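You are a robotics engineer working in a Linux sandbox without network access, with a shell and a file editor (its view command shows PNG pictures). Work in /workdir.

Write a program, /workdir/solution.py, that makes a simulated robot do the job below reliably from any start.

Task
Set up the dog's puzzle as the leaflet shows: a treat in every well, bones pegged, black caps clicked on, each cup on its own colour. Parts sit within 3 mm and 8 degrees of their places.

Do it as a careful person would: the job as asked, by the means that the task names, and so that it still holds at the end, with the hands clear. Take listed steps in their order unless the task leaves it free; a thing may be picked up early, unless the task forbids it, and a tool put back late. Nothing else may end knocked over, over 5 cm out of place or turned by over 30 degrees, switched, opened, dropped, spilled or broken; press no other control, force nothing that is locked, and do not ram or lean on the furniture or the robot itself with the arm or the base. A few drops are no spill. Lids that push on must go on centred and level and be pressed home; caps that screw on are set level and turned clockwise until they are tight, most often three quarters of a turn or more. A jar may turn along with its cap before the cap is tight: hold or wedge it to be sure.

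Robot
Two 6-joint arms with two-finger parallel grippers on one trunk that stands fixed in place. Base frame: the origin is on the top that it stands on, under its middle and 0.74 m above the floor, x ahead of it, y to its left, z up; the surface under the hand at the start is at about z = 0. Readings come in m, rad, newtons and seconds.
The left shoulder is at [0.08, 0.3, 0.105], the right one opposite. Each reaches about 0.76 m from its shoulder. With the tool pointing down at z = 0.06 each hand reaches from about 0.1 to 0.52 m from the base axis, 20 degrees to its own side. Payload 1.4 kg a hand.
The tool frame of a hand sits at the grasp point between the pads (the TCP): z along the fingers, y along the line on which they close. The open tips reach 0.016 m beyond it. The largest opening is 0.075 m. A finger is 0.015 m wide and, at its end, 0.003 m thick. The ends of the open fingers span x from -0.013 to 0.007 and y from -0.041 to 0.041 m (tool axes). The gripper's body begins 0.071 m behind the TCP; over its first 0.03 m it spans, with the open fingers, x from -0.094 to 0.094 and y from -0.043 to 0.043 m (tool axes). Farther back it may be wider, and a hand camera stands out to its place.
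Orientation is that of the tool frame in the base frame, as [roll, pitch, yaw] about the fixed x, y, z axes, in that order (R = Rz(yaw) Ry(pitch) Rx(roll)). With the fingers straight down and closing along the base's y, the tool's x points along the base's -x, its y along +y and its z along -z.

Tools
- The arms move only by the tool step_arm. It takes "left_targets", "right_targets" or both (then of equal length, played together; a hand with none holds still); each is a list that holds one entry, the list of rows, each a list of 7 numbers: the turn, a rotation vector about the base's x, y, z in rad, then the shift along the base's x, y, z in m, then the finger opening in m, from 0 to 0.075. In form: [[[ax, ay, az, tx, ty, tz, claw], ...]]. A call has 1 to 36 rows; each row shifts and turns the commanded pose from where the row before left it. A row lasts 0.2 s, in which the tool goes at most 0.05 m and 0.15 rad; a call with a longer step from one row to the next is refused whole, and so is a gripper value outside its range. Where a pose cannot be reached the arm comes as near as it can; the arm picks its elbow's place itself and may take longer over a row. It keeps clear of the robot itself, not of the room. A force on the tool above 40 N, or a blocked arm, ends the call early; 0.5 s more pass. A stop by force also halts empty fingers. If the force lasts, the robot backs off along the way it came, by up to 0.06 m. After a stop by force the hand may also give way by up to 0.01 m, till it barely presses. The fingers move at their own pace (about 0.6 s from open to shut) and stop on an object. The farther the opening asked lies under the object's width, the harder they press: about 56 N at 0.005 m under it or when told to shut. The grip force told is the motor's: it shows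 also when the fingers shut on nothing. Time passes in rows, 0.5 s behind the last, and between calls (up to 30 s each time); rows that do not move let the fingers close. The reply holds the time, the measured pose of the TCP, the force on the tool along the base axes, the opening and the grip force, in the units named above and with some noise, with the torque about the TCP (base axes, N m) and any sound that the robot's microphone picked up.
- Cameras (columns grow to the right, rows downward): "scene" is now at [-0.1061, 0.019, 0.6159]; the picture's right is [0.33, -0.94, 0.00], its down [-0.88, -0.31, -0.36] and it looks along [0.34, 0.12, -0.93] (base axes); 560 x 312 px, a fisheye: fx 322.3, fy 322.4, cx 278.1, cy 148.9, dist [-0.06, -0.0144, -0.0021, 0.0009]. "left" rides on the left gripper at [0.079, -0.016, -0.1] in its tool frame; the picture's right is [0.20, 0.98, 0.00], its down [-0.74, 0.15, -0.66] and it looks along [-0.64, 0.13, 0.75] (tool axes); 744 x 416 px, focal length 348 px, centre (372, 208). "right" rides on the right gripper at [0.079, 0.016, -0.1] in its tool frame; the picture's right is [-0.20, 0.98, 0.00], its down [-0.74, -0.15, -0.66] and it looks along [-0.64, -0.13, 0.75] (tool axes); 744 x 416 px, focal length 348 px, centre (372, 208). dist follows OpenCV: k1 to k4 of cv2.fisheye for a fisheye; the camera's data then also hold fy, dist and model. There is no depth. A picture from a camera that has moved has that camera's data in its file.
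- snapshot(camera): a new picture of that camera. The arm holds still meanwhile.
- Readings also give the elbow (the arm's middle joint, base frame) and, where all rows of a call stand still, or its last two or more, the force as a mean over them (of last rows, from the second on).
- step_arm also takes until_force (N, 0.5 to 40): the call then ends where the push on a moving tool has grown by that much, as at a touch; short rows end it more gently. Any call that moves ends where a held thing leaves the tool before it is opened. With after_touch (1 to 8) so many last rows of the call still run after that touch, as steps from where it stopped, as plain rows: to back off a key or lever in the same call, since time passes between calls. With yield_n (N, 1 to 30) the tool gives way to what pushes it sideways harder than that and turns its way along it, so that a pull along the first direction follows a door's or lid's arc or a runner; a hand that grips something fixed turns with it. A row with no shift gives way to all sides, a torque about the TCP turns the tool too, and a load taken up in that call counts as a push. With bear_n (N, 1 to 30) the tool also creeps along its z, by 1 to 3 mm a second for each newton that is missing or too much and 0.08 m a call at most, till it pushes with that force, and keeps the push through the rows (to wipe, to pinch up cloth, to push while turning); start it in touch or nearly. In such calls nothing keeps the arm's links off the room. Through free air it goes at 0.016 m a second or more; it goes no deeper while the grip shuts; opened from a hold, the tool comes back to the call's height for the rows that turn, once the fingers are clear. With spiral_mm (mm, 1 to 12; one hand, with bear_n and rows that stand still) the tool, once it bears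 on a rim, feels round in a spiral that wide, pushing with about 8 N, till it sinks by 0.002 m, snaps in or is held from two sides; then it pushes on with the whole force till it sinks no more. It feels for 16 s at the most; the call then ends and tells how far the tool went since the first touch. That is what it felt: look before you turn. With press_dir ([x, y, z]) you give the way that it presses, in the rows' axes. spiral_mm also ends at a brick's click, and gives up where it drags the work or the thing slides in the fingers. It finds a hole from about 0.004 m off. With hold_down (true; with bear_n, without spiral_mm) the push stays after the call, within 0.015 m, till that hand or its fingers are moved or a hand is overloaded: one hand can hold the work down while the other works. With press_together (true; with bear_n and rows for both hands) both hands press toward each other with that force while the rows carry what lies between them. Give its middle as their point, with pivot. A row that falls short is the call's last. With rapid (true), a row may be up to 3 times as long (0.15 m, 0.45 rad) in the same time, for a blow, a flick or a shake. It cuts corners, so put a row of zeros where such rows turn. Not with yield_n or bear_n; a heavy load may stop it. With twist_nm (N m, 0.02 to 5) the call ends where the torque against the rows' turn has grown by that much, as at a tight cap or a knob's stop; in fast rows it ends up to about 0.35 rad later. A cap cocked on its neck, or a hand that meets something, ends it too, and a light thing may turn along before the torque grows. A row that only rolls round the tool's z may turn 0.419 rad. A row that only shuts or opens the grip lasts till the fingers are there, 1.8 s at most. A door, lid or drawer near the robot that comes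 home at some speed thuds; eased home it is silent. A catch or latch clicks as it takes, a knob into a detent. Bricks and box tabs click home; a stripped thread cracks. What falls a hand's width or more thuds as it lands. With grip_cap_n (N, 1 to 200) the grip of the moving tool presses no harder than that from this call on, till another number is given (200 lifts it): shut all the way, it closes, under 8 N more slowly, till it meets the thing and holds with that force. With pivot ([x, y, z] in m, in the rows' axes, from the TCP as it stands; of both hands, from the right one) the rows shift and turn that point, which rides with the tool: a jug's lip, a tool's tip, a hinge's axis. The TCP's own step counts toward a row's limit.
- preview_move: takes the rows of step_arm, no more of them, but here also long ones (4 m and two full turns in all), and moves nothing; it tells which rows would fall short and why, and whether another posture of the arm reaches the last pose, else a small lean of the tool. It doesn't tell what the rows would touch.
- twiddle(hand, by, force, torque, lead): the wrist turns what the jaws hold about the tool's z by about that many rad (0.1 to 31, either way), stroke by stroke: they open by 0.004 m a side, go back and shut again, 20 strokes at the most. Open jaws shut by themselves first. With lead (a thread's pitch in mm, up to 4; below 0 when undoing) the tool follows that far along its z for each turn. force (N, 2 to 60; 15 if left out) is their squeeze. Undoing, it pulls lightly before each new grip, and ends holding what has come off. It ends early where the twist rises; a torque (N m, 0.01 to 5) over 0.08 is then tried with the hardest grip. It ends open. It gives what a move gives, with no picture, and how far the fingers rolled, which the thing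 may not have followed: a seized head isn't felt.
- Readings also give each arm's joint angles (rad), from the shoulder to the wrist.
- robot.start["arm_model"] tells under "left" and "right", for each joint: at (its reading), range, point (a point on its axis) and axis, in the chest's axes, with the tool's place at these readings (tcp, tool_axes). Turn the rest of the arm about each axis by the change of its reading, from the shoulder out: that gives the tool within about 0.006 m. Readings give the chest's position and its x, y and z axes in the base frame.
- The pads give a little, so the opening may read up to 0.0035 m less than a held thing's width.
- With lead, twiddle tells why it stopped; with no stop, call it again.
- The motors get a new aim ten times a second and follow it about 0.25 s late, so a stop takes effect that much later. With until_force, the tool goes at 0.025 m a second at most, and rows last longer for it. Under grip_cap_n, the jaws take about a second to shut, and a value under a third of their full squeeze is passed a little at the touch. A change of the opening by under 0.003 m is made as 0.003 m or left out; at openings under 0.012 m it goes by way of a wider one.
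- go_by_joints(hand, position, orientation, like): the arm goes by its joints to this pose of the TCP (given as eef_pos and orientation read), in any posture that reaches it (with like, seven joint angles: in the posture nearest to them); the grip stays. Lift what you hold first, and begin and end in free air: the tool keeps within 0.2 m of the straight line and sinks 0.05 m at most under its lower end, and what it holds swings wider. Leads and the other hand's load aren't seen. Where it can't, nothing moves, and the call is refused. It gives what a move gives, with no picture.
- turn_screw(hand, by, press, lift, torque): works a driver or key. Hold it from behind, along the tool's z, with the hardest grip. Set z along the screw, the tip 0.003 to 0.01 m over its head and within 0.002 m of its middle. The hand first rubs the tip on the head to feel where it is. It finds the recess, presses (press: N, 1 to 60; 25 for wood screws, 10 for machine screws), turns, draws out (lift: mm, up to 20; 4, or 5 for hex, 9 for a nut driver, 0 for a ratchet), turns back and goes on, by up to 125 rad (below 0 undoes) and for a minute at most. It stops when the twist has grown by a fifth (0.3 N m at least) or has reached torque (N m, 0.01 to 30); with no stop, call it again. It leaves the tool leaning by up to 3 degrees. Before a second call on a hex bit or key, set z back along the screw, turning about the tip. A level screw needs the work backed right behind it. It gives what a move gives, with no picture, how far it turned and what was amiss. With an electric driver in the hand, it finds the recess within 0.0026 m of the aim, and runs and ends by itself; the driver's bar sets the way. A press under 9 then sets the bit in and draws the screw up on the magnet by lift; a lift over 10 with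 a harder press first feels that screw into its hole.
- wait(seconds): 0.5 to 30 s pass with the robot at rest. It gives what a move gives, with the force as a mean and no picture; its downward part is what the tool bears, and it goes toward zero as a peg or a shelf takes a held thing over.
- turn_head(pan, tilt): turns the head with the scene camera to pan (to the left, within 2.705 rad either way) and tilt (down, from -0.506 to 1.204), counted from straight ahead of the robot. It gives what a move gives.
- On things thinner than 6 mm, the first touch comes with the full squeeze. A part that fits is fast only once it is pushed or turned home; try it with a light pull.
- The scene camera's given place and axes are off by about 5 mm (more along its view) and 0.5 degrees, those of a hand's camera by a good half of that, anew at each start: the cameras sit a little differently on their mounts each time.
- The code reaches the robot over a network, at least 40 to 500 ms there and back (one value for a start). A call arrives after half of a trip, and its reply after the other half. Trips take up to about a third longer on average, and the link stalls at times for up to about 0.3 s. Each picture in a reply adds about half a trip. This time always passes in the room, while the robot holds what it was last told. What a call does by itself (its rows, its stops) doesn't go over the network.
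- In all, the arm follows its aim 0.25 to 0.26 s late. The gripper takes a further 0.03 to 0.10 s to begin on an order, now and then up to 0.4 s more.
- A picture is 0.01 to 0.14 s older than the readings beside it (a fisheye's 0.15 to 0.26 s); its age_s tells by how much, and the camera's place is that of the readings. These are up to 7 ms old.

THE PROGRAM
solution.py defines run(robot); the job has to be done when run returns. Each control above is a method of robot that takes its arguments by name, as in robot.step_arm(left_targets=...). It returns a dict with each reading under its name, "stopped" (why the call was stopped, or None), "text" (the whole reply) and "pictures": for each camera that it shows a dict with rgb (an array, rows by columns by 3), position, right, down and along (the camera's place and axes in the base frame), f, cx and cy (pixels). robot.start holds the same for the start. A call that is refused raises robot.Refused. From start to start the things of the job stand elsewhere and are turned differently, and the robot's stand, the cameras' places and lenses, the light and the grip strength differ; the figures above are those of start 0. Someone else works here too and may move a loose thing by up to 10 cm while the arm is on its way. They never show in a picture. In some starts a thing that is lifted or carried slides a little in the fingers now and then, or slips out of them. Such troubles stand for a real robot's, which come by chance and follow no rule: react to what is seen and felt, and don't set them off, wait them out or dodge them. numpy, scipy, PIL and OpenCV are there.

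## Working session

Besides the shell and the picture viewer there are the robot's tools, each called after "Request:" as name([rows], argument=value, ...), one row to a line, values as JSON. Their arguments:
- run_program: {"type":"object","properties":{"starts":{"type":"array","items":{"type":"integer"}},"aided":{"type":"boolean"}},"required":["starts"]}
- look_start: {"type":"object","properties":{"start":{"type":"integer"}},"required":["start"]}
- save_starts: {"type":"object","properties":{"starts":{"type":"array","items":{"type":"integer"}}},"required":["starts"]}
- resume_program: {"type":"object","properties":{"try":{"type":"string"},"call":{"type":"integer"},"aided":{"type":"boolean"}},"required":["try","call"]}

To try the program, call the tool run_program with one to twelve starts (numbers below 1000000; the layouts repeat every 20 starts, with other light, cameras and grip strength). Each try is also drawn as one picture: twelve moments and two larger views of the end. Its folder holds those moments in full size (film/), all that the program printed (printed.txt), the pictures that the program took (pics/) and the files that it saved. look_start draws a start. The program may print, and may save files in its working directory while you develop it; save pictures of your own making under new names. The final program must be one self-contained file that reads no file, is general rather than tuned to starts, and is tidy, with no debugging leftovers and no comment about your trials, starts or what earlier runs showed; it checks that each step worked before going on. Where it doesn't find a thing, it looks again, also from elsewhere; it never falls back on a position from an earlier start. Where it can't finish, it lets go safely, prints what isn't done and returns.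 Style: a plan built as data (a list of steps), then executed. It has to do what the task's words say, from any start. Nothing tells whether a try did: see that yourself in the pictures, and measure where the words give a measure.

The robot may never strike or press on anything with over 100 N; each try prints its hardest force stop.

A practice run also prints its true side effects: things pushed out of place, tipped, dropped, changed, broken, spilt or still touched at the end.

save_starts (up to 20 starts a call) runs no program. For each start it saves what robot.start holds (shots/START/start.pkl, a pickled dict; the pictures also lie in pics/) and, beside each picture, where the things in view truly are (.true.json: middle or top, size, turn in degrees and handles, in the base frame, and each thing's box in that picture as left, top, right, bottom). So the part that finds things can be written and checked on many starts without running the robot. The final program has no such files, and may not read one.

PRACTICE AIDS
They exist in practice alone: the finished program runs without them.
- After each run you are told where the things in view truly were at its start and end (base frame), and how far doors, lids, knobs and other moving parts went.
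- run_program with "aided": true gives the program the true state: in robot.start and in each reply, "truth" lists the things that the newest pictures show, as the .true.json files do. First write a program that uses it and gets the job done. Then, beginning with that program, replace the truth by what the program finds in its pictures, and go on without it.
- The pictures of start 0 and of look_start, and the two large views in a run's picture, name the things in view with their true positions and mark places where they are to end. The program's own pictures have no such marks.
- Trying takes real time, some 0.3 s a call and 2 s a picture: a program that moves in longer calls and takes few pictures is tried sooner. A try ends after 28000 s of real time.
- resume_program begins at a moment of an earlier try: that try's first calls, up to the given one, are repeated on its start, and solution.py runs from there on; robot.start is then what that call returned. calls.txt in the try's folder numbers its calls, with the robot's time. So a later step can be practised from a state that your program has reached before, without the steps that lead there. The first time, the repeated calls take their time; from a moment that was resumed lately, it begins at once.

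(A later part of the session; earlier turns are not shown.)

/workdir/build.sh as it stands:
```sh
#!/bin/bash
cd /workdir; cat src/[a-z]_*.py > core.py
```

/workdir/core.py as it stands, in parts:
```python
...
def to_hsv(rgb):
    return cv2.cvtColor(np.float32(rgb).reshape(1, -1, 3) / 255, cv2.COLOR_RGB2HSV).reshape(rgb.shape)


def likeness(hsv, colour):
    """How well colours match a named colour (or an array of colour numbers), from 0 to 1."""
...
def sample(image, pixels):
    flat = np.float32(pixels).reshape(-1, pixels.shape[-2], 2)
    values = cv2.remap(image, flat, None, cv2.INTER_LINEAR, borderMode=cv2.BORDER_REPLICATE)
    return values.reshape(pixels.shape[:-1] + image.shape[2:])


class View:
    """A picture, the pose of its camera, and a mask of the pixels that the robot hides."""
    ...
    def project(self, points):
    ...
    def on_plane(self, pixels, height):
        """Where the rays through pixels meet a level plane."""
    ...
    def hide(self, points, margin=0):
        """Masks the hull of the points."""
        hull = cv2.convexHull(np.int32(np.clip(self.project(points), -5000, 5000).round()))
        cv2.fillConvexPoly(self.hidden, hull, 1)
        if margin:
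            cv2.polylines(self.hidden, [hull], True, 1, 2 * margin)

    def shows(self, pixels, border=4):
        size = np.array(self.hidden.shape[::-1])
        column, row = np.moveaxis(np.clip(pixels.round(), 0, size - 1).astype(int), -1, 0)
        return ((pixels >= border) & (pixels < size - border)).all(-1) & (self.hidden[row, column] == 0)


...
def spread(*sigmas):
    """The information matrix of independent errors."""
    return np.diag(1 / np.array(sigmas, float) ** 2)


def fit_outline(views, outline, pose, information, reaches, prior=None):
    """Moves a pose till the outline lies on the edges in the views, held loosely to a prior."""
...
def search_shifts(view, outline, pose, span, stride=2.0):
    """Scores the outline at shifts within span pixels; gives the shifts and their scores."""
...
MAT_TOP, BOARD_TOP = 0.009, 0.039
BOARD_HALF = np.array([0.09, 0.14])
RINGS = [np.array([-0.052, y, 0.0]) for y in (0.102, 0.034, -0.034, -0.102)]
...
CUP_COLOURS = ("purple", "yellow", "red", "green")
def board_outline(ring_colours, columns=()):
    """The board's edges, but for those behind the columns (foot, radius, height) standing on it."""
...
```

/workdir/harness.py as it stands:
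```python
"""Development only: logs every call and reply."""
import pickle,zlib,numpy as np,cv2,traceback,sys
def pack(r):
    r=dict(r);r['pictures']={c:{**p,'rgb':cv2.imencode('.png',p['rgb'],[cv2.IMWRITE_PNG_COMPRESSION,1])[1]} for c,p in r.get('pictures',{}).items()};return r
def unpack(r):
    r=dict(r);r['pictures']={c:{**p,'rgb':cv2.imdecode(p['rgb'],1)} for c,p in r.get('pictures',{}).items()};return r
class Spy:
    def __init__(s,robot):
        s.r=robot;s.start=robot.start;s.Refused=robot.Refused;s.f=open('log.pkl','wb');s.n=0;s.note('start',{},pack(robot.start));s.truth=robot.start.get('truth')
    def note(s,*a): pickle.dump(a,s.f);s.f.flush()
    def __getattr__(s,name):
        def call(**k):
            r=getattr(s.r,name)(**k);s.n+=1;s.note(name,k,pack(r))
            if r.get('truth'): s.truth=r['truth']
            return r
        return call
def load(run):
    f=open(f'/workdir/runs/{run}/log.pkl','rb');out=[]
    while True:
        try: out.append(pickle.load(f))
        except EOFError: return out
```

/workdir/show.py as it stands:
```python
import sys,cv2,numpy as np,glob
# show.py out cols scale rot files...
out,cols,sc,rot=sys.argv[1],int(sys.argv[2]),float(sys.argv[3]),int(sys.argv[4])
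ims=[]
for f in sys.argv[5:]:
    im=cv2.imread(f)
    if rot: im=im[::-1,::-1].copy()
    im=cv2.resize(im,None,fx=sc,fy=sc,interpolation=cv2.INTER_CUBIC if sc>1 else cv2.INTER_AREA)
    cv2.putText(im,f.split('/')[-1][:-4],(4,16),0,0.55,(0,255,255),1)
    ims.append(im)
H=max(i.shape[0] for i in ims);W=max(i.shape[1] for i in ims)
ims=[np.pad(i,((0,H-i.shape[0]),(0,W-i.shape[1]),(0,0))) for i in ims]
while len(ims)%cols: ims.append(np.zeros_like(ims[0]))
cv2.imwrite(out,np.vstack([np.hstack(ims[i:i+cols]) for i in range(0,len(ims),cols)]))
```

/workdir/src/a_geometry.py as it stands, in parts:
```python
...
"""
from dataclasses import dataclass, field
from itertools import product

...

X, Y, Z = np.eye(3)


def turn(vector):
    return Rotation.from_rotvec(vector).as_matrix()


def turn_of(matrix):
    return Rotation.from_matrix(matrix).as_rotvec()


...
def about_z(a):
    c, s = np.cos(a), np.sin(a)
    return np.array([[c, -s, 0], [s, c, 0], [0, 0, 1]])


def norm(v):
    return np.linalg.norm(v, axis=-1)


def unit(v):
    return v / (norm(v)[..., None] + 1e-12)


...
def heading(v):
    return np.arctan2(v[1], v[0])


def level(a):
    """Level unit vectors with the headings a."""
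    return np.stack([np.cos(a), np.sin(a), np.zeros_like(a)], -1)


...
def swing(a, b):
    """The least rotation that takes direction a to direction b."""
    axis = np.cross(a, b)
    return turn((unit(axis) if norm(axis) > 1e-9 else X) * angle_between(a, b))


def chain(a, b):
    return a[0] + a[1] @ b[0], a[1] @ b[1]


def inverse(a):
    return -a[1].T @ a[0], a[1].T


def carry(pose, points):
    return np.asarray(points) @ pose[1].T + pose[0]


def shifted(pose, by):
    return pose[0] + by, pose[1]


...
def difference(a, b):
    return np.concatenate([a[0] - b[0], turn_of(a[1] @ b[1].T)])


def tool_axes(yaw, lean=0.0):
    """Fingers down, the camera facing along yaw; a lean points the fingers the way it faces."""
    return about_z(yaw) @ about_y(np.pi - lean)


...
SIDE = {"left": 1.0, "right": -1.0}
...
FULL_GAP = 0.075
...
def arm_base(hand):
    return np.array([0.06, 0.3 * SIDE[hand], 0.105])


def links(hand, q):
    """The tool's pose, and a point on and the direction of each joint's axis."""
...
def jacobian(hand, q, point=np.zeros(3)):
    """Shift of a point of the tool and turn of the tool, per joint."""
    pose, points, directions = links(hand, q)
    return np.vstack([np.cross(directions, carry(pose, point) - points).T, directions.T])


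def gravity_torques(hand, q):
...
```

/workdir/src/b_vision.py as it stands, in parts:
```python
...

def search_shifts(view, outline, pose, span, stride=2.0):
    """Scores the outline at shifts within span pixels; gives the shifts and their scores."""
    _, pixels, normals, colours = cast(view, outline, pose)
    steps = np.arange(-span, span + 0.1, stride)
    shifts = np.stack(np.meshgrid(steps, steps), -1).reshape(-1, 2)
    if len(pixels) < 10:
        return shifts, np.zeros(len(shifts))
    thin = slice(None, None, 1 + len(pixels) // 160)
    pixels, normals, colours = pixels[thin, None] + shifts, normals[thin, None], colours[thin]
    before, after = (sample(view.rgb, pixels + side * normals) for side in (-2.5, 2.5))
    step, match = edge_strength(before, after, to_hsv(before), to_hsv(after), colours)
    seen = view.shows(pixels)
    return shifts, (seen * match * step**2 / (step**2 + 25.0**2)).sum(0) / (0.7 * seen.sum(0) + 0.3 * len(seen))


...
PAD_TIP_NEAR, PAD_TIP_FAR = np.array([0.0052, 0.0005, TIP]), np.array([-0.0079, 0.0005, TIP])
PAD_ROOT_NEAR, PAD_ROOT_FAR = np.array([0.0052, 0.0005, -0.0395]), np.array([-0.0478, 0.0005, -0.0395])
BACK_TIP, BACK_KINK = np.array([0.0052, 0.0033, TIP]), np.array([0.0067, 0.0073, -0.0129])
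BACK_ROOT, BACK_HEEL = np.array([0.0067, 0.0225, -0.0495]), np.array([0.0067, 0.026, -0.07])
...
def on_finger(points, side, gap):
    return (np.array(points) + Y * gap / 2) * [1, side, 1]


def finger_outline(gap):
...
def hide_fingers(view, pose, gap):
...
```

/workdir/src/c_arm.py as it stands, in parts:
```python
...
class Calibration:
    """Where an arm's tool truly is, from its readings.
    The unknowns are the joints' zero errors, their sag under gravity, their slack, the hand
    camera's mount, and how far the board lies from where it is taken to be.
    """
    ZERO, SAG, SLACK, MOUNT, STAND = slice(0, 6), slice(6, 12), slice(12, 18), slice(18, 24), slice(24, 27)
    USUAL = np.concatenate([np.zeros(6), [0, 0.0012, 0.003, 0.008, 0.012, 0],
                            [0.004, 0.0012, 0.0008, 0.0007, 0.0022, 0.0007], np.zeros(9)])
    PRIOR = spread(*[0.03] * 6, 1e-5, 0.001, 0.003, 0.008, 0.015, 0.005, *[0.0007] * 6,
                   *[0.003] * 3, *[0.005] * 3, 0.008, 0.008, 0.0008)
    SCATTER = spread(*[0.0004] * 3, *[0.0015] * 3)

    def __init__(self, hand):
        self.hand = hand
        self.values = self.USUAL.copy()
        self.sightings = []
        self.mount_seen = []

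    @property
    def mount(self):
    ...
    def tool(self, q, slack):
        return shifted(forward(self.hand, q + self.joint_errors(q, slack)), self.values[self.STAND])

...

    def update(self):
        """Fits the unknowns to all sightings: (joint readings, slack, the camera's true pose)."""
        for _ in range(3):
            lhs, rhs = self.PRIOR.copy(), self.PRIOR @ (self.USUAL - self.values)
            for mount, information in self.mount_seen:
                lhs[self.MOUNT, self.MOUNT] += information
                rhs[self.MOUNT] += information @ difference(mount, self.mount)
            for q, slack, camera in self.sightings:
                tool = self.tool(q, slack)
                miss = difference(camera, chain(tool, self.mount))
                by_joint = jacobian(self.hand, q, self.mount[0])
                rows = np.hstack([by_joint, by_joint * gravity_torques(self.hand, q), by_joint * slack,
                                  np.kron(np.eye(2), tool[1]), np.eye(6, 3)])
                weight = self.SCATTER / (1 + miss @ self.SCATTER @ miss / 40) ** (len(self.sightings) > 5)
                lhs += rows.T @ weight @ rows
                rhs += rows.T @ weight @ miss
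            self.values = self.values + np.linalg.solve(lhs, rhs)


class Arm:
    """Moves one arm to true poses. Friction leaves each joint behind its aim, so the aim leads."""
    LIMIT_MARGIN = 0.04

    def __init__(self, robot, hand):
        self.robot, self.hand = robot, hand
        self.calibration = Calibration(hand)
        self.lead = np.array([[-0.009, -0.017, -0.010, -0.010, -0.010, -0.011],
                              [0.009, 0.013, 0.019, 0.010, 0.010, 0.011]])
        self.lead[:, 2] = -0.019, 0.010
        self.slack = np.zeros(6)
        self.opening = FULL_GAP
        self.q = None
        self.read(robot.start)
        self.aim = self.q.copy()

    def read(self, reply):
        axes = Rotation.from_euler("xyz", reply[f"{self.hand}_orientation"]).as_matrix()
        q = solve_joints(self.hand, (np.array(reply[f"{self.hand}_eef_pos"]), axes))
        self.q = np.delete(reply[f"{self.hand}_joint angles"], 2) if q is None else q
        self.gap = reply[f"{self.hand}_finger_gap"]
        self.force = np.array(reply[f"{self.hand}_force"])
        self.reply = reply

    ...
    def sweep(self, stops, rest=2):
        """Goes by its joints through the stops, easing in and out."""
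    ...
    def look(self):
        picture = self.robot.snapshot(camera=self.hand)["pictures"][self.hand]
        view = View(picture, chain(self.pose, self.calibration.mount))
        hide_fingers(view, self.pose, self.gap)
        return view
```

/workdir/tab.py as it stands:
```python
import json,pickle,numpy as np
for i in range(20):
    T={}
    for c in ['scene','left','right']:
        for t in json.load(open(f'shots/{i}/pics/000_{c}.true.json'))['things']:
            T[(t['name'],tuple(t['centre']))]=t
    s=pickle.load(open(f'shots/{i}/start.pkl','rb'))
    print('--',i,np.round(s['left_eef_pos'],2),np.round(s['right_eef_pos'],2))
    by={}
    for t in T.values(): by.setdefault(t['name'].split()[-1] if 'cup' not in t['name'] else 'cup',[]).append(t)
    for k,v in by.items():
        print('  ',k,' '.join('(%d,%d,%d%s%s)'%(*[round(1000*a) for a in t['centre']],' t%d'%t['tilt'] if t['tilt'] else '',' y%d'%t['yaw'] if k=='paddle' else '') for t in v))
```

View /workdir/start0/pics/000_scene.png

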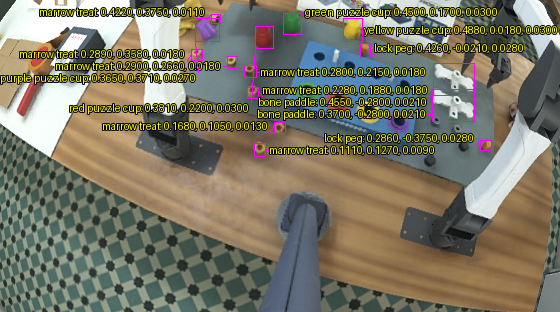

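```bash
cd /workdir && python3 tab.py; cat shots/0/pics/000_scene.true.json | head -80; python3 show.py v/a.png 2 1.6 0 runs/006_start{6,13,14,15}/pics/005_scene.png
```

```text
-- 0 [0.4  0.29 0.11] [ 0.4  -0.29  0.12]
   treat (111,127,9) (168,105,13 t31) (228,188,18) (280,215,18) (515,297,11 t90) (289,358,18) (422,375,11 t90) (290,266,18)
   cup (450,170,30) (381,220,30) (488,18,30) (365,371,27 t21)
   paddle (455,-280,21 y-90) (370,-280,21 y-90)
   peg (426,-21,28) (286,-375,28)
-- 1 [0.4  0.29 0.12] [ 0.4  -0.29  0.12]
   treat (272,202,18) (246,373,12 t23) (125,119,9) (246,250,18) (520,268,11 t90) (427,313,18) (354,351,18) (293,144,18)
   cup (460,75,30) (490,198,30) (425,162,30) (368,276,30)
   paddle (497,-361,21 y-170) (370,-280,21 y-90)
   peg (448,-151,28) (440,-253,28)
-- 2 [0.4  0.29 0.11] [ 0.4  -0.29  0.12]
   treat (217,166,18) (273,270,18) (85,128,9) (129,92,9) (362,340,18) (318,256,18) (308,203,18) (293,144,18)
   cup (419,176,30) (467,359,30) (473,-7,30) (376,270,30)
   paddle (494,-313,21 y-17) (370,-280,21 y-90)
   peg (472,-227,28) (313,-388,28)
-- 3 [0.4  0.29 0.11] [ 0.4  -0.29  0.12]
   treat (263,205,18) (264,243,18) (199,188,18) (129,159,9) (446,322,18) (289,288,18) (313,330,18) (293,144,18)
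   cup (486,-122,30) (450,245,30) (474,72,30) (372,195,30)
   paddle (408,-247,21 y155) (343,-384,21 y-48)
   peg (422,-111,28) (305,-290,28)
-- 4 [0.4  0.29 0.11] [ 0.4  -0.29  0.12]
   treat (162,194,9) (230,320,18) (250,261,18) (324,385,18) (400,283,18) (298,255,18) (345,283,18)
   cup (464,73,30) (425,397,30) (344,218,30) (519,305,26 t14)
   paddle (455,-230,21 y-90) (370,-230,21 y-90)
   peg (493,-58,28) (297,-311,28)
   cap (149,-187,9)
-- 5 [0.4  0.29 0.11] [ 0.4  -0.29  0.12]
   treat (273,221,18) (231,372,13 t30) (124,150,9) (275,275,18) (412,289,18) (402,372,13 t30) (521,211,11 t90) (445,354,18)
   cup (376,189,30) (350,280,30) (456,105,30) (512,273,27 t20)
   paddle (483,-348,21 y72) (370,-280,21 y-90)
   peg (455,10,28) (388,-365,28)
-- 6 [0.19 0.63 0.11] [ 0.4  -0.29  0.12]
   treat (239,615,18) (231,448,18) (383,681,11 t90) (446,679,11 t90) (319,515,18) (293,444,18)
   cup (442,422,30) (410,552,30) (455,283,30) (487,585,30)
   paddle (392,34,21 y4) (344,-89,21 y80)
   peg (437,139,28) (284,80,28)
   cap (118,104,9) (87,46,9)
-- 7 [0.4  0.29 0.11] [ 0.4  -0.29  0.12]
   treat (262,371,13 t32) (115,108,9) (236,236,18) (199,142,18) (331,357,18) (390,318,18) (364,252,18) (499,253,18)
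   cup (492,134,30) (478,338,30) (408,188,30) (388,383,25 t13)
   paddle (481,-333,21 y-144) (307,-370,21 y-1)
   peg (452,29,28) (319,-277,28)
-- 8 [0.4  0.29 0.11] [ 0.4  -0.29  0.12]
   treat (80,142,9) (276,352,18) (97,101,9) (231,273,18) (365,320,18) (298,310,18) (485,312,18) (293,144,18)
   cup (465,158,30) (358,232,30) (447,40,30) (421,356,30)
   paddle (484,-342,21 y104) (370,-280,21 y-90)
   peg (449,-105,28) (305,-290,28)
-- 9 [0.4  0.29 0.11] [ 0.4  -0.29  0.12]
   treat (277,375,11 t90) (232,301,18) (205,189,18) (184,108,18) (371,305,18) (292,261,18) (341,255,18) (335,358,18)
   cup (483,108,30) (464,223,30) (319,159,30) (441,307,30)
   paddle (455,-280,21 y-90) (370,-280,21 y-90)
   peg (476,20,28) (291,-372,28)
-- 10 [0.4  0.29 0.11] [ 0.4  -0.29  0.12]
   treat (169,-24,13 t31) (159,-89,11 t90) (259,158,18) (262,36,18) (302,158,18) (387,114,18) (298,5,18) (293,-56,18)
   cup (450,-69,30) (324,58,30) (353,-42,30) (419,45,30)
   paddle (455,-480,21 y-90) (370,-480,21 y-90)
   peg (437,-350,28)
   cap (93,-461,9)
-- 11 [0.4  0.29 0.12] [ 0.16 -0.54  0.12]
   treat (266,-28,18) (181,-9,18) (95,-81,9) (148,-61,9) (400,-10,18) (415,175,11 t90) (345,121,18) (285,124,18)
   cup (438,-334,30) (402,110,30) (453,-252,30) (514,66,27 t17)
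   paddle (455,-480,21 y-90) (370,-480,21 y-90)
   peg (305,-430,28) (387,-588,28)
-- 12 [0.4  0.29 0.11] [ 0.4  -0.29  0.12]
   treat (235,351,18) (185,187,18) (272,207,18) (181,100,18) (314,277,18) (408,310,18) (446,239,18) (301,355,18)
   cup (475,153,30) (358,218,30) (470,-9,30) (488,327,30)
   paddle (470,-262,21 y-93) (370,-280,21 y-90)
   peg (450,-107,28) (305,-290,28)
-- 13 [0.4  0.29 0.11] [ 0.4  -0.29  0.12]
   treat (183,131,11 t90) (160,-114,18) (218,66,18) (77,-124,9) (467,-35,11 t90) (300,-55,18) (248,-75,18) (350,-56,18)
   cup (421,-165,30) (448,77,30) (398,-335,30) (349,79,30)
   paddle (436,-621,21 y-86) (320,-530,21 y-90)
   peg (389,-273,28) (253,-572,28)
-- 14 [0.4  0.29 0.12] [ 0.4  -0.29  0.12]
   treat (114,222,11 t90) (217,193,18) (132,162,18) (433,398,18) (383,277,18) (269,275,18)
   cup (409,161,30) (325,310,30) (428,-56,30) (305,375,30)
   paddle (424,-215,21 y-81) (293,-332,21 y61)
   peg (427,39,28) (356,-230,28)
   cap (56,-156,9) (191,-339,18)
-- 15 [0.4  0.29 0.11] [ 0.4  -0.29  0.12]
   treat (209,100,18) (114,-132,11 t90) (26,-113,9) (190,8,18) (294,98,18) (275,-27,18) (352,126,11 t90) (246,84,18)
   cup (350,-67,30) (325,32,30) (425,-283,30) (398,54,30)
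   paddle (435,-619,21 y170) (268,-626,21 y92)
   peg (370,-452,28) (342,-583,28)
-- 16 [0.4  0.29 0.1 ] [ 0.4  -0.29  0.12]
   treat (99,183,9) (248,254,18) (53,99,9) (231,148,18) (368,201,18) (361,334,18) (298,205,18) (293,144,18)
   cup (484,93,30) (394,266,30) (465,-35,30) (480,262,30)
   paddle (481,-314,21 y-170) (370,-280,21 y-90)
   peg (454,-234,28) (308,-265,28)
-- 17 [0.4  0.29 0.11] [ 0.4  -0.29  0.12]
   treat (189,201,18) (182,262,18) (88,162,9) (318,323,18) (231,290,18) (329,389,18) (305,276,18)
   cup (435,146,30) (325,220,30) (410,408,30)
   paddle (405,-230,21 y-90) (304,-230,21 y-99)
   peg (405,77,28) (333,-340,28)
   cap (134,-163,18) (199,-323,18)
-- 18 [0.4  0.29 0.11] [ 0.4  -0.29  0.12]
   treat (250,336,18) (22,128,9) (183,264,18) (515,310,11 t90) (451,293,18) (311,352,18) (467,362,18)
   cup (458,207,30) (452,423,30) (327,259,30) (353,453,30)
   paddle (455,-180,21 y-90) (370,-180,21 y-90)
   peg (448,38,28) (296,-242,28)
   cap (68,-79,9)
-- 19 [0.4  0.29 0.11] [ 0.4  -0.29  0.12]
   treat (94,41,9) (240,295,18) (250,137,18) (276,200,18) (358,177,18) (311,327,11 t90) (335,253,18) (453,170,18)
   cup (450,61,30) (401,324,27 t17) (349,117,30) (513,201,27 t18)
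   paddle (455,-330,21 y-90) (370,-330,21 y-90)
   peg (427,-205,28) (412,-434,28)
{"time_s": 0.0, "things": [{"name": "marrow treat", "centre": [0.111, 0.127, 0.009], "size": [0.022, 0.022, 0.018], "yaw": 135.0, "tilt": 0, "foot_top_z": [0.0, 0.018], "box": [254, 143, 265, 156]}, {"name": "marrow treat", "centre": [0.168, 0.105, 0.013], "size": [0.022, 0.022, 0.018], "yaw": -76.0, "tilt": 31, "foot_top_z": [-0.002, 0.027], "box": [274, 122, 285, 133]}, {"name": "marrow treat", "centre": [0.228, 0.188, 0.018], "size": [0.022, 0.022, 0.018], "yaw": -128.0, "tilt": 0, "foot_top_z": [0.009, 0.027], "box": [247, 87, 258, 98]}, {"name": "marrow treat", "centre": [0.28, 0.215, 0.018], "size": [0.022, 0.022, 0.018], "yaw": 166.0, "tilt": 0, "foot_top_z": [0.009, 0.027], "box": [244, 65, 256, 77]}, {"name": "marrow treat", "centre": [0.515, 0.297, 0.011], "size": [0.022, 0.022, 0.018], "yaw": 96.0, "tilt": 90, "foot_top_z": [-0.004, 0.026]}, {"name": "marrow treat", "centre": [0.289, 0.358, 0.018], "size": [0.022, 0.022, 0.018], "yaw": -173.0, "tilt": 0, "foot_top_z": [0.009, 0.027], "box": [191, 49, 202, 60]}, {"name": "marrow treat", "centre": [0.422, 0.375, 0.011], "size": [0.022, 0.022, 0.018], "yaw": 178.0, "tilt": 90, "foot_top_z": [-0.003, 0.024], "box": [211, 14, 220, 23]}, {"name": "marrow treat", "centre": [0.29, 0.266, 0.018], "size": [0.022, 0.022, 0.018], "yaw": -47.0, "tilt": 0, "foot_top_z": [0.009, 0.027], "box": [227, 56, 237, 68]}, {"name": "green puzzle cup", "centre": [0.45, 0.17, 0.03], "size": [0.044, 0.044, 0.042], "yaw": -90.0, "tilt": 0, "foot_top_z": [0.009, 0.051], "box": [283, 13, 301, 34]}, {"name": "red puzzle cup", "centre": [0.381, 0.22, 0.03], "size": [0.044, 0.044, 0.042], "yaw": 21.0, "tilt": 0, "foot_top_z": [0.009, 0.051], "box": [255, 26, 273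, 48]}, {"name": "yellow puzzle cup", "centre": [0.488, 0.018, 0.03], "size": [0.044, 0.044, 0.042], "yaw": 1.0, "tilt": 0, "foot_top_z": [0.009, 0.051], "box": [343, 18, 362, 41]}, {"name": "purple puzzle cup", "centre": [0.365, 0.371, 0.027], "size": [0.044, 0.044, 0.042], "yaw": 114.0, "tilt": 21, "foot_top_z": [-0.002, 0.057], "box": [195, 18, 219, 41]}, {"name": "bone paddle", "centre": [0.455, -0.28, 0.021], "size": [0.123, 0.066, 0.024], "yaw": -90.0, "tilt": 0, "foot_top_z": [0.009, 0.033], "box": [433, 63, 474, 95]}, {"name": "lock peg", "centre": [0.426, -0.021, 0.028], "size": [0.018, 0.018, 0.038], "yaw": 149.0, "tilt": 0, "foot_top_z": [0.009, 0.047], "box": [360, 43, 370, 57]}, {"name": "bone paddle", "centre": [0.37, -0.28, 0.021], "size": [0.123, 0.066, 0.024], "yaw": -90.0, "tilt": 0, "foot_top_z": [0.009, 0.033], "box": [432, 89, 474, 121]}, {"name": "lock peg", "centre": [0.286, -0.375, 0.028], "size": [0.018, 0.018, 0.038], "yaw": -60.0, "tilt": 0, "foot_top_z": [0.009, 0.047], "box": [480, 140, 491, 150]}]}
```

View /workdir/v/a.png

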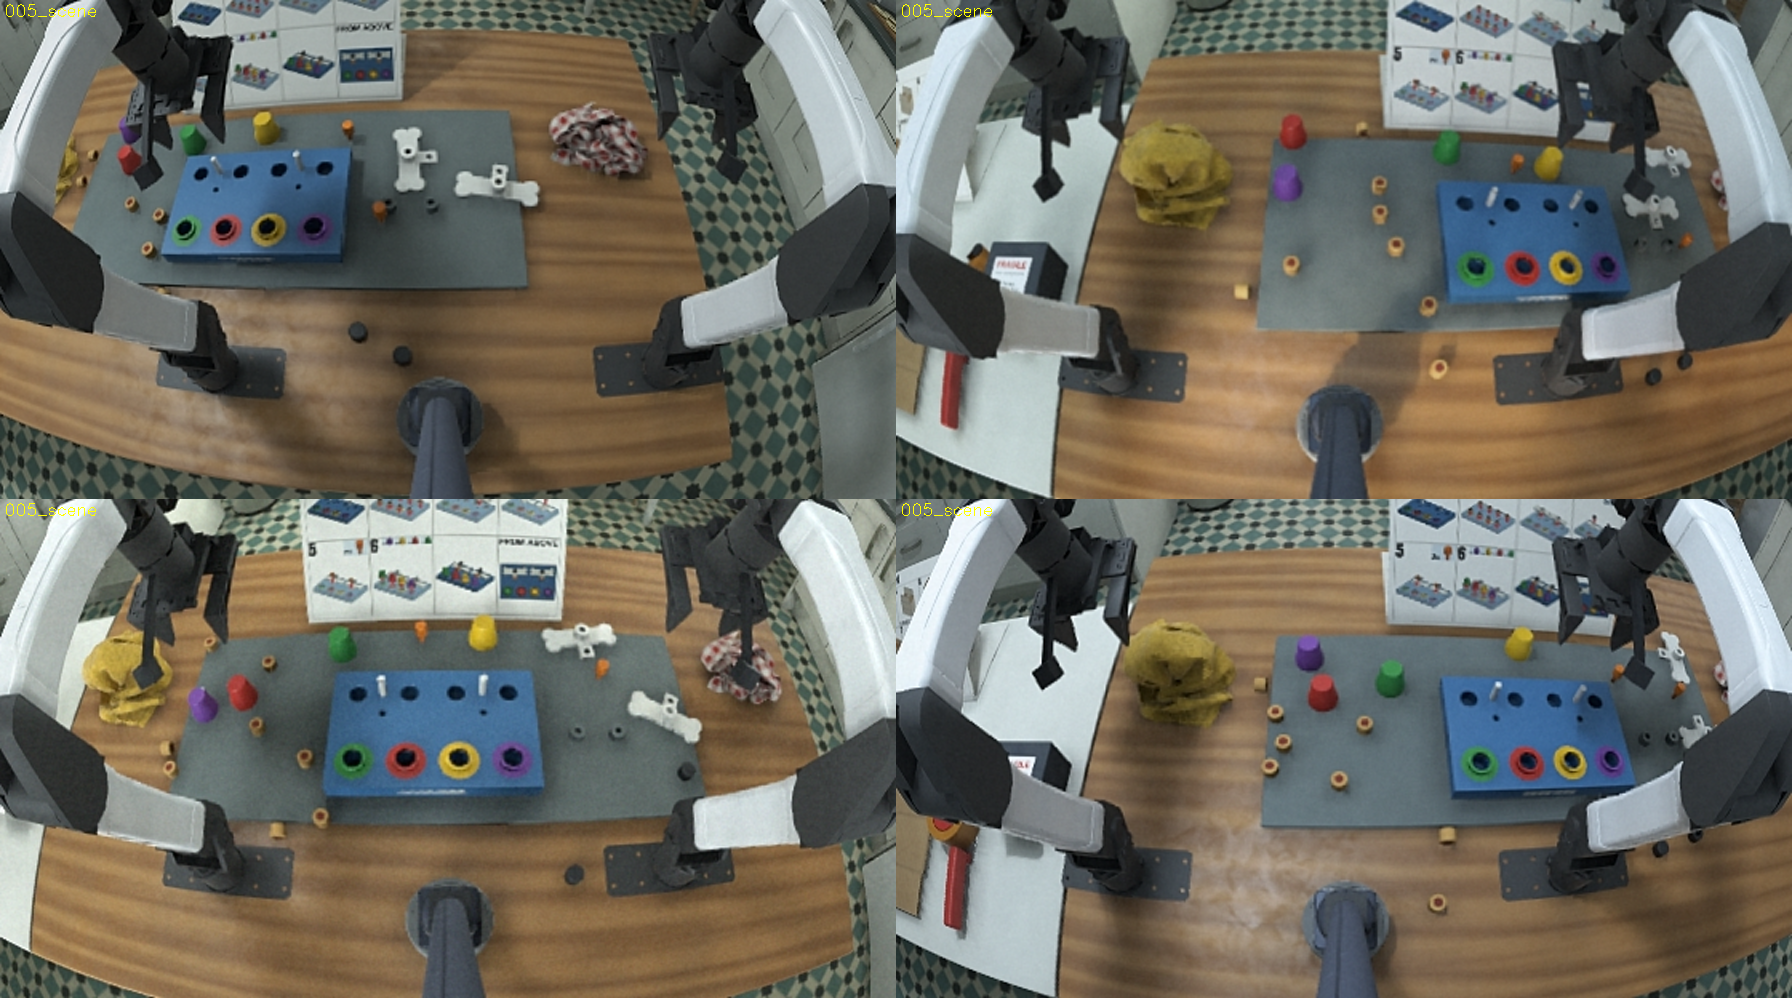

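```bash
cd /workdir && python3 - <<'E'
import re
s=open('src/c_arm.py').read()
s=s.replace("""        self.lead = np.array([[-0.009, -0.017, -0.010, -0.010, -0.010, -0.011],
                              [0.009, 0.013, 0.019, 0.010, 0.010, 0.011]])
        self.lead[:, 2] = -0.019, 0.010
""","""        self.lead = np.array([[-0.009, -0.017, -0.019, -0.010, -0.010, -0.011],
                              [0.009, 0.013, 0.010, 0.010, 0.010, 0.011]])
""")
s=s.replace("    SCATTER = spread(*[0.0004] * 3, *[0.0015] * 3)\n","    SCATTER = np.diag([0.0004] * 3 + [0.0015] * 3) ** 2\n")
s=s.replace('''    def update(self):
        """Fits the unknowns to all sightings: (joint readings, slack, the camera's true pose)."""
''','''    def add_sighting(self, q, slack, view, fit, truth):
        """Learns from a thing of known pose that a view shows at the fitted pose."""
        camera = chain(truth, chain(inverse(fit.pose), view.pose))
        lever = np.eye(6)
        lever[:3, 3:] = np.cross(np.eye(3), camera[0] - truth[0]).T
        doubt = self.SCATTER + lever @ np.linalg.inv(fit.information + np.eye(6)) @ lever.T
        self.sightings.append((q, slack, camera, np.linalg.inv(doubt)))
        self.update()

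    def update(self):
''')
s=s.replace("for q, slack, camera in self.sightings:","for q, slack, camera, weight in self.sightings:")
s=s.replace("weight = self.SCATTER / (1 + miss @ self.SCATTER @ miss / 40) ** (len(self.sightings) > 5)","weight = weight / (1 + miss @ weight @ miss / 40) ** (len(self.sightings) > 5)")
open('src/c_arm.py','w').write(s)
E
cat > src/d_survey.py <<'E'
# ------------------------------------------------------------------------------ looking around

CELL = 0.002
MAP_X, MAP_Y = np.arange(0.66, -0.07, -CELL), np.arange(0.8, -0.8, -CELL)
MAP = np.stack([*np.meshgrid(MAP_X, MAP_Y, indexing="ij"), np.zeros((len(MAP_X), len(MAP_Y)))], -1)
BALL = unit(np.array([p for p in product((-1, 0, 1), repeat=3) if any(p)], float))


def map_point(column, row, height=0.0):
    return np.array([MAP_X[0] - CELL * row, MAP_Y[0] - CELL * column, height])


def disc(cells):
    return cv2.getStructuringElement(cv2.MORPH_ELLIPSE, (cells, cells))


def opened(mask, cells):
    return cv2.morphologyEx(np.uint8(mask), cv2.MORPH_OPEN, disc(cells)) > 0


def grown(mask, cells):
    return cv2.dilate(np.uint8(mask), disc(cells)) > 0


def blobs(mask):
    """The connected parts of a mask as arrays of (column, row), the largest first."""
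    _, labels = cv2.connectedComponents(np.uint8(mask))
    rows, columns = np.nonzero(labels)
    order = np.argsort(labels[rows, columns], kind="stable")
    cuts = np.flatnonzero(np.diff(labels[rows, columns][order])) + 1
    parts = np.split(np.stack([columns, rows], 1)[order], cuts)
    return sorted((part for part in parts if len(part)), key=len, reverse=True)


def from_above(view, height):
    """The picture laid out on a level plane, and which cells of that map the view shows."""
    pixels = view.project(MAP + Z * height)
    ahead = (MAP + Z * height - view.pose[0]) @ view.pose[1][:, 2] > 0.02
    return sample(view.rgb, pixels), view.shows(pixels, border=1) & ahead


def hide_arm(view, hand, q):
    pose, points, _ = links(hand, q)
    base, shoulder, elbow, wrist, palm, _ = points
    bend = elbow + 0.06 * unit(np.cross(np.cross(wrist - elbow, shoulder - elbow), -(wrist - elbow)))
    for a, b in [(base * [1, 1, 0], shoulder), (shoulder, elbow), (elbow, bend), (bend, wrist), (wrist, palm),
                 (palm, carry(pose, [-0.044, 0, -0.09]))]:
        for part in np.linspace(0, 0.75, 4):
            view.hide(np.vstack([a + (b - a) * t + 0.05 * BALL for t in (part, part + 0.25)]))
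    view.hide(carry(pose, list(product((-0.1, 0.11), (-0.055, 0.055), (-0.13, -0.06)))))
    view.hide(carry(pose, [*product((-0.06, 0.02), (-0.07, 0.07), [-0.06]), *product((-0.02, 0.02), (-0.055, 0.055), [0.03])]))


def level_pose(pose, height):
    return np.append(pose[0][:2], height), about_z(heading(pose[1][:, 0]))


def turned_in_view(view, pose, shift, roll=0.0):
    """The pose at which a thing shows shifted by some pixels, and rolled about the line of sight."""
    sight = pose[0] - view.pose[0]
    target = view.on_plane(view.project(pose[0]) + shift, pose[0][2]) - view.pose[0]
    rotation = swing(sight, target) @ turn(roll * unit(sight))
    return view.pose[0] + rotation @ sight, rotation @ pose[1]


def find_board(view):
    """The board's rough pose and the colours of its rings, or None."""
    rgb, seen = from_above(view, BOARD_TOP)
    blue = blobs(opened(seen & (likeness(to_hsv(rgb), "blue") > 0.5), 3))
    if not blue or len(blue[0]) * CELL**2 < 1.5 * BOARD_HALF.prod():
        return None
    corners = np.array([map_point(*c, BOARD_TOP) for c in cv2.boxPoints(cv2.minAreaRect(np.float32(blue[0])))])
    short = min(corners[1] - corners[0], corners[2] - corners[1], key=norm)
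    annulus = np.vstack([r * level(np.arange(16) * np.pi / 8) for r in (0.017, 0.022)])
    options = []
    for yaw in (heading(short), heading(-short)):
        pose = corners.mean(0), about_z(yaw)
        hsv = sample(view.hsv, view.project(carry(pose, np.array(RINGS)[:, None] + annulus)))
        match = np.array([likeness(hsv, colour).mean(1) for colour in CUP_COLOURS])
        order = max(permutations(range(4)), key=lambda p: match[p, range(4)].sum())
        options.append((match[order, range(4)].sum(), pose, [CUP_COLOURS[i] for i in order]))
    return max(options, key=lambda option: option[0])[1:]


def fit_board(view, outline, pose, information, span, rolls=(0.0,)):
    """Fits the board, which may show up to span pixels off."""
    options = []
    for roll in rolls:
        shifts, scores = search_shifts(view, outline, turned_in_view(view, pose, 0, roll), span, max(2.0, span / 24))
        options.append((scores.max(), turned_in_view(view, pose, shifts[scores.argmax()], roll)))
    start = max(options, key=lambda option: option[0])[1]
    reaches = (12, 8, 5, 3, 2, 2) if view.fisheye is None else (4, 3, 2, 2)
    return fit_outline([view], outline, start, information, reaches, prior=pose)


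E
sed -i 's/^from itertools import product/from itertools import permutations, product/' src/a_geometry.py
./build.sh
cat > t.py <<'E'
from core import *
from harness import *
import time
np.set_printoptions(precision=2,suppress=True,linewidth=160)
ims=[]
for st in (6,13,14,15):
    L=load(f'006_start{st}');last=None
    for n,k,r in L:
        if 'left_joint angles' in r: last=r
        if n=='snapshot':
            v=View(unpack(r)['pictures']['scene'])
            for h in SIDE: hide_arm(v,h,np.delete(last[f'{h}_joint angles'],2))
            t=time.time();b=find_board(v)
            f=fit_board(v,board_outline(b[1]),b[0],spread(.02,.02,.006,.009,.009,.1),10,(-.04,0,.04))
            print(st,b[1],b[0][0]*1000,f.pose[0]*1000,np.degrees(turn_of(f.pose[1])),round(f.score,2),f.count,round(time.time()-t,2))
            im=v.rgb.copy();im[v.hidden>0]=im[v.hidden>0]*.7+[70,0,0];ims.append(im[...,::-1])
cv2.imwrite('v/a.png',np.vstack([np.hstack(ims[i:i+2]) for i in range(0,8,2)]))
E
python3 t.py
```

```text
6 ['green', 'red', 'yellow', 'purple'] [300.93 277.78  39.  ] [308.1  280.13  38.91] [ 0.34 -0.24  0.81] 0.66 494 0.1
6 ['green', 'red', 'yellow', 'purple'] [301.35 278.14  39.  ] [308.2  280.19  38.73] [ 0.34 -0.28  0.78] 0.71 560 0.09
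13 ['green', 'red', 'yellow', 'purple'] [ 246.13 -275.24   39.  ] [ 253.21 -280.36   31.25] [ 0.13 -0.   -0.41] 0.76 513 0.09
13 ['green', 'red', 'yellow', 'purple'] [ 235.87 -277.21   39.  ] [ 252.87 -280.15   31.83] [ 0.15  0.08 -0.43] 0.77 521 0.09
14 ['green', 'red', 'yellow', 'purple'] [254.  16.  39.] [259.37  15.5   42.57] [-0.26 -0.24  0.35] 0.83 568 0.09
14 ['green', 'red', 'yellow', 'purple'] [255.  16.  39.] [259.28  15.48  42.71] [-0.21 -0.28  0.36] 0.84 568 0.11
15 ['green', 'red', 'yellow', 'purple'] [ 250. -283.   39.] [ 256.89 -285.27   36.15] [-0.18 -0.04 -0.06] 0.73 497 0.09
15 ['green', 'red', 'yellow', 'purple'] [ 249.73 -282.37   39.  ] [ 256.74 -285.19   36.35] [-0.18 -0.03 -0.1 ] 0.73 518 0.1[ WARN:0@1.254] global loadsave.cpp:1063 imwrite_ Unsupported depth image for selected encoder is fallbacked to CV_8U.
```

View /workdir/v/a.png

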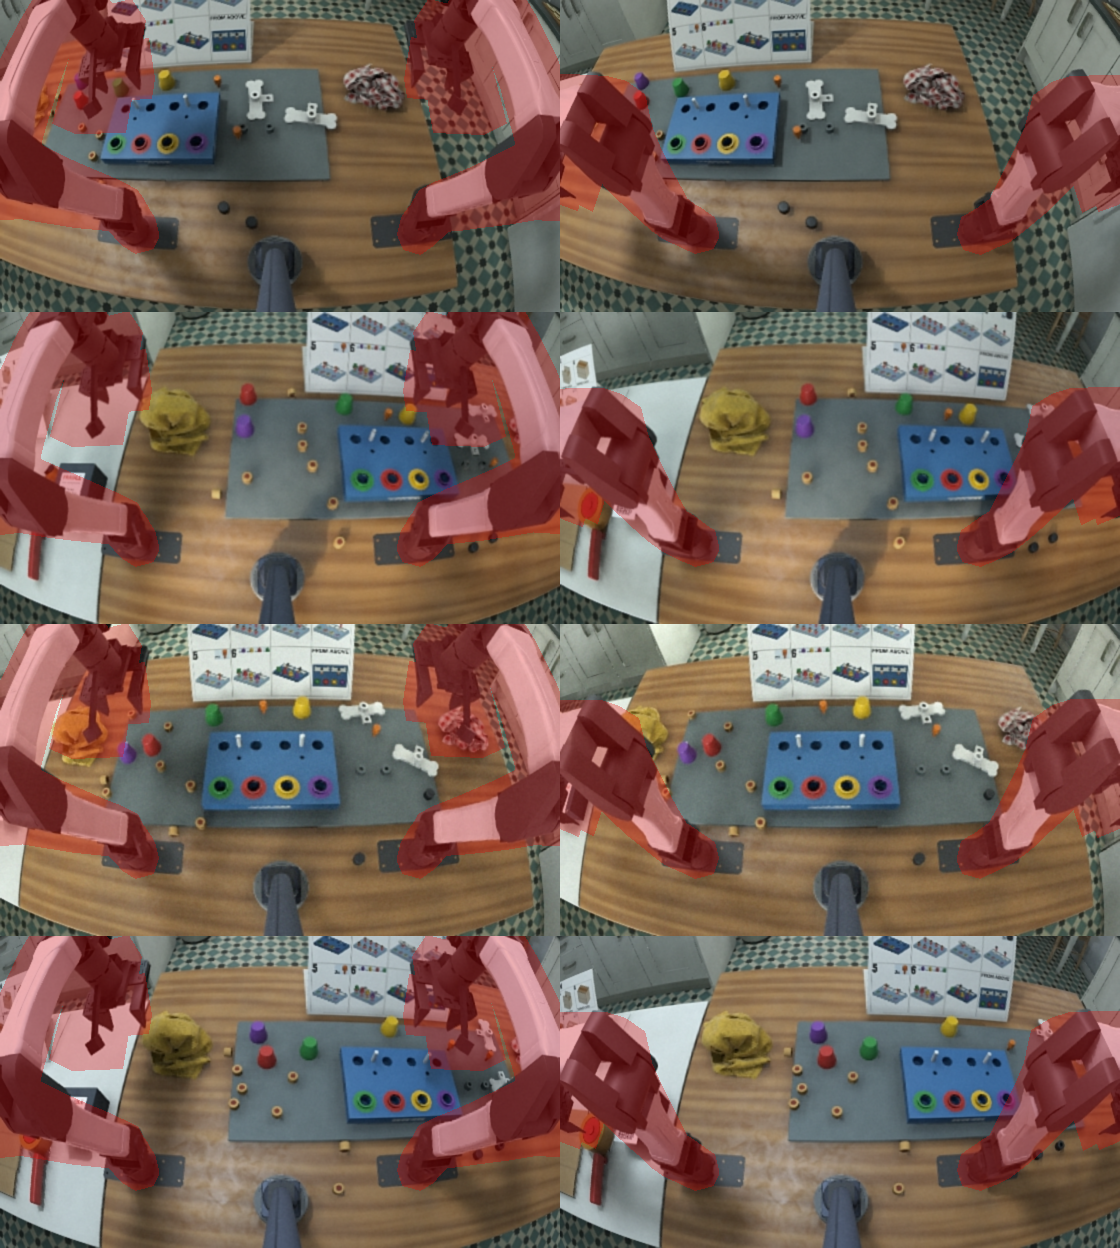

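```bash
cd /workdir && python3 - <<'E'
s=open('src/c_arm.py').read()
a=s.index("    def add_sighting(");b=s.index("class Arm:")
s=s[:a]+'''    def slopes(self, q, slack):
        """How the camera's pose changes with each unknown."""
        by_joint = jacobian(self.hand, q, self.mount[0])
        return np.hstack([by_joint, by_joint * gravity_torques(self.hand, q), by_joint * slack,
                          np.kron(np.eye(2), self.tool(q, slack)[1]), np.eye(6, 3)])

    def update(self):
        for _ in range(3):
            lhs, rhs = self.PRIOR.copy(), self.PRIOR @ (self.USUAL - self.values)
            for mount, doubt in self.mount_seen:
                weight = np.linalg.inv(doubt)
                lhs[self.MOUNT, self.MOUNT] += weight
                rhs[self.MOUNT] += weight @ difference(mount, self.mount)
            for q, slack, camera, doubt in self.sightings:
                miss = difference(camera, chain(self.tool(q, slack), self.mount))
                rows, weight = self.slopes(q, slack), np.linalg.inv(doubt + self.SCATTER)
                weight /= (1 + miss @ weight @ miss / 40) ** (len(self.sightings) > 5)
                lhs += rows.T @ weight @ rows
                rhs += rows.T @ weight @ miss
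            self.values = self.values + np.linalg.solve(lhs, rhs)
            self.information = lhs


'''+s[b:]
s=s.replace("        self.sightings = []\n","        self.information = self.PRIOR\n        self.sightings = []\n")
s=s.replace('''        view = View(picture, chain(self.pose, self.calibration.mount))
        hide_fingers(view, self.pose, self.gap)
        return view
''','''        view = View(picture, chain(self.pose, self.calibration.mount))
        hide_fingers(view, self.pose, self.gap)
        return view

    def fit_mount(self, view):
        """Learns the camera's mount from where the empty fingers show in a view."""
        own = copy(view)
        own.pose, own.hidden = self.calibration.mount, np.zeros_like(view.hidden)
        fit = fit_outline([own], finger_outline(self.gap), ORIGIN, spread(*[0.004] * 3, *[0.005] * 3), (12, 8, 5, 3, 2))
        if fit.score > 0.35:
            self.calibration.mount_seen.append(camera_seen(own, fit, ORIGIN))
            self.calibration.update()
        return fit
''')
open('src/c_arm.py','w').write(s)
s=open('src/a_geometry.py').read()
s=s.replace("from dataclasses import","from copy import copy\nfrom dataclasses import").replace("X, Y, Z = np.eye(3)\n","X, Y, Z = np.eye(3)\nORIGIN = np.zeros(3), np.eye(3)\n")
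open('src/a_geometry.py','w').write(s)
s=open('src/b_vision.py').read()
s=s.replace('''def search_shifts(''','''def camera_seen(view, fit, truth):
    """The camera's true pose and its covariance, from the fit of a thing whose pose is known."""
    camera = chain(truth, chain(inverse(fit.pose), view.pose))
    lever = np.eye(6)
    lever[:3, 3:] = np.cross(np.eye(3), camera[0] - truth[0]).T
    return camera, lever @ np.linalg.inv(fit.information + np.eye(6)) @ lever.T


def search_shifts(''')
open('src/b_vision.py','w').write(s)
E
cat > src/e_room.py <<'E'
# ------------------------------------------------------------------------------- keeping clear

def strewn(corners, spacing):
    """Points along a chain of corners."""
    corners = np.array(corners, float)
    return np.vstack([np.linspace(a, b, int(norm(b - a) / spacing) + 2) for a, b in zip(corners, corners[1:])])


FAR_TIP, FAR_KINK = BACK_TIP * [0, 1, 1] - X * 0.0079, BACK_KINK * [0, 1, 1] - X * 0.029
FINGER_POINTS = np.vstack([strewn(edge, 0.008) for edge in (
    [PAD_ROOT_NEAR, PAD_TIP_NEAR, PAD_TIP_FAR, PAD_ROOT_FAR],
    [BACK_HEEL, BACK_ROOT, BACK_KINK, BACK_TIP, FAR_TIP, FAR_KINK, BACK_ROOT - X * 0.058, BACK_HEEL - X * 0.065],
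    [(BACK_TIP + FAR_TIP) / 2, (BACK_KINK + FAR_KINK) / 2, BACK_ROOT - X * 0.03])])
BODY_POINTS = np.vstack([list(product(np.linspace(-0.094, 0.094, 9), np.linspace(-0.043, 0.043, 5), [-0.071])),
                         list(product((-0.098, 0.105), (-0.043, 0.0, 0.043), (-0.1, -0.13))),
                         list(product((-0.09, 0.0), (-0.04, 0.04), (-0.16, -0.21)))])


def hand_points(gap):
    return np.vstack([on_finger(FINGER_POINTS, 1, gap), on_finger(FINGER_POINTS, -1, gap), BODY_POINTS])


def to_segment(points, a, b):
    along = np.clip((points - a) @ (b - a) / ((b - a) @ (b - a)), 0, 1)
    return norm(points - a - along[..., None] * (b - a))


def outside(*excesses):
    """Distance to a solid from how far a point lies beyond each of its bounds; below 0 inside."""
    return np.sqrt(sum(np.maximum(e, 0) ** 2 for e in excesses)) + np.minimum(np.maximum.reduce(excesses), 0)


@dataclass
class Room:
    """What stands in the way: columns (x, y, radius, top), boxes (pose, half sizes), rods (a, b, radius)."""
    columns: np.ndarray
    boxes: list
    rods: list

    def distances(self, points):
        nearest = points[:, 2].copy()
        for pose, half in self.boxes:
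            nearest = np.minimum(nearest, outside(*(np.abs(carry(inverse(pose), points)) - half).T))
        for a, b, radius in self.rods:
            nearest = np.minimum(nearest, to_segment(points, a, b) - radius)
        reach = 0.04 + self.columns[:, 2:3]
        near = self.columns[((self.columns[:, :2] + reach > points[:, :2].min(0))
                             & (self.columns[:, :2] - reach < points[:, :2].max(0))).all(1)]
        low = points[:, 2] < near[:, 3].max(initial=-1) + 0.04
        if low.any():
            x, y, z = points[low].T[:, :, None]
            gaps = outside(np.hypot(x - near[:, 0], y - near[:, 1]) - near[:, 2], z - near[:, 3])
            nearest[low] = np.minimum(nearest[low], gaps.min(1))
        return nearest


def arm_rods(hand, q):
    pose, points, _ = links(hand, q)
    return [(points[1], points[2], 0.04), (points[2], points[3], 0.06), (points[3], points[4], 0.05),
            (points[4], carry(pose, [0, 0, -0.09]), 0.09), (carry(pose, [0, 0, -0.09]), pose[0], 0.06)]


def room_to_spare(room, hand, q, pose, points):
    """The least distance from points of the tool to the room and to the arm's own upper arm."""
    world = carry(pose, points)
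    joints = links(hand, q)[1]
    return min(room.distances(world).min(), to_segment(world, joints[1], joints[2]).min() - 0.035)


E
./build.sh
cat > solution.py <<'E'
import sys;sys.path.insert(0,'/workdir')
from core import *
from harness import Spy
import pickle
np.set_printoptions(precision=2,suppress=True,linewidth=160)
def tuck(a,bearing,r=0.25,z=0.21,lean=0.35):
    b=bearing*SIDE[a.hand];return a.joints((arm_base(a.hand)*[1,1,0]+level(b)*r+Z*z,tool_axes(b,lean)))
def aim_pose(arm,target,axes,dist,dip=0.2):
    m=arm.calibration.mount;d=axes@m[1]@unit(Z-Y*dip)
    return target-d*dist-axes@m[0],axes
def run(robot):
    robot=Spy(robot)
    arms={h:Arm(robot,h) for h in SIDE}
    robot.turn_head(pan=0,tilt=1.05)
    views=[];truth=[]
    for bearing,r in ((-0.45,0.3),(2.35,0.3)):
        for h,a in arms.items():
            here=-a.q[0]
            a.sweep([tuck(a,here),tuck(a,bearing,r)])
        v=View(robot.snapshot(camera='scene')['pictures']['scene'])
        for h,a in arms.items(): hide_arm(v,h,a.q)
        views.append(v);truth+=robot.truth
    pose,cols=find_board(views[1]);outline=board_outline(cols)
    f=fit_board(views[1],outline,pose,spread(.02,.02,.006,.009,.009,.1),10,(-.04,0,.04))
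    board=level_pose(f.pose,BOARD_TOP);print('board',board[0]*1000,f.score)
    room=Room(np.array([[0,0,.06,.12],[.06,.3,.05,.16],[.06,-.3,.05,.16]]),[((board[0]*[1,1,0],board[1]),np.array([.5,.8,.08])),((board[0]*[1,1,0]+X*.43,board[1]),np.array([.2,.22,.4]))],[])
    out=[]
    for h,a in arms.items():
        cands=[];bear=heading(board[0]-arm_base(h));pts=hand_points(FULL_GAP)
        for dy,lean in product(np.arange(-1.5,1.6,0.375),np.arange(-0.2,0.9,0.2)):
            for D in np.arange(0.22,0.6,0.04):
                p=aim_pose(a,board[0],tool_axes(bear+dy,lean),D);q=a.joints(p,0.15)
                if q is not None and room_to_spare(room,h,q,p,pts)>0.025: cands.append((p,D,q));break
        print(h,len(cands));a.sweep([tuck(a,bear*SIDE[h])])
        for i in range(7):
            cov=np.linalg.inv(a.calibration.information)
            def gain(c):
                J=a.calibration.slopes(c[2],0);N=Calibration.SCATTER*(1+(c[1]/.3)**4)
                return np.linalg.slogdet(np.eye(6)+np.linalg.solve(N,J@cov@J.T))[1]
            p,D,q=max(cands,key=gain) if i else min(cands,key=lambda c:c[1])
            a.opening=(FULL_GAP,0.03)[i%2]
            a.sweep([a.calibration.joints(p)],rest=3)
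            v=a.look();ff=a.fit_mount(v);v.pose=chain(a.pose,a.calibration.mount)
            f=fit_board(v,outline,board,spread(.03,.03,.03,.1,.1,.1),72 if i<2 else 30,np.arange(-.09,.1,.03))
            cam,doubt=camera_seen(v,f,board);d=difference(cam,v.pose)
            print(h,i,round(D,2),'fing %.2f board %.2f %d'%(ff.score,f.score,f.count),'pred',d[:3]*1000,np.degrees(d[3:]),'sd',np.sqrt(np.diag(doubt))[:3]*1000,'mount',a.calibration.values[18:24]*1000)
            if f.score>.35: a.calibration.sightings.append((a.q,a.slack,cam,doubt));a.calibration.update()
        print(a.calibration.values*1000)
        a.opening=FULL_GAP
        done=set()
        for t in truth:
            k=t['name'].split()[-1]+str(t['tilt']);c=np.array(t['centre']);rel=c-arm_base(h)
            if k in done or not 0.2<norm(rel[:2])<0.43 or 'board' in k: continue
            done.add(k)
            for dy,lean in ((0,0.0),(0.9,0.45),(-0.9,0.45),(0,-0.35)):
                for D in (.15,.17,.19,.21):
                    p=aim_pose(a,c,tool_axes(heading(rel)+dy,lean),D,0.25);q=a.joints(p,0.08)
                    if q is not None and p[0][2]>0.082 and room.distances(carry(p,pts))[-12:].min()>.01 and (np.abs(p[0]-board[0])[:2]>[.12,.17]).any() and carry(p,pts)[:,2].min()>.065: break
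                else: continue
                up=a.joints(shifted(a.pose,Z*.03)),a.joints(shifted(p,Z*.03))
                a.sweep([tuck(a,-a.q[0],.28,.17,.3) if norm(p[0]-a.pose[0])>.12 else a.q,tuck(a,-q[0],.28,.17,.3) if norm(p[0]-a.pose[0])>.12 else q,q],rest=3)
                v=a.look();out.append((t,np.uint8(v.rgb),v.pose,a.pose,a.gap,robot.n));print(k,c,robot.n)
        a.sweep([tuck(a,-a.q[0]),tuck(a,1.5)])
    pickle.dump((board,out),open('close.pkl','wb'))
E
```

```text
(no output)
```

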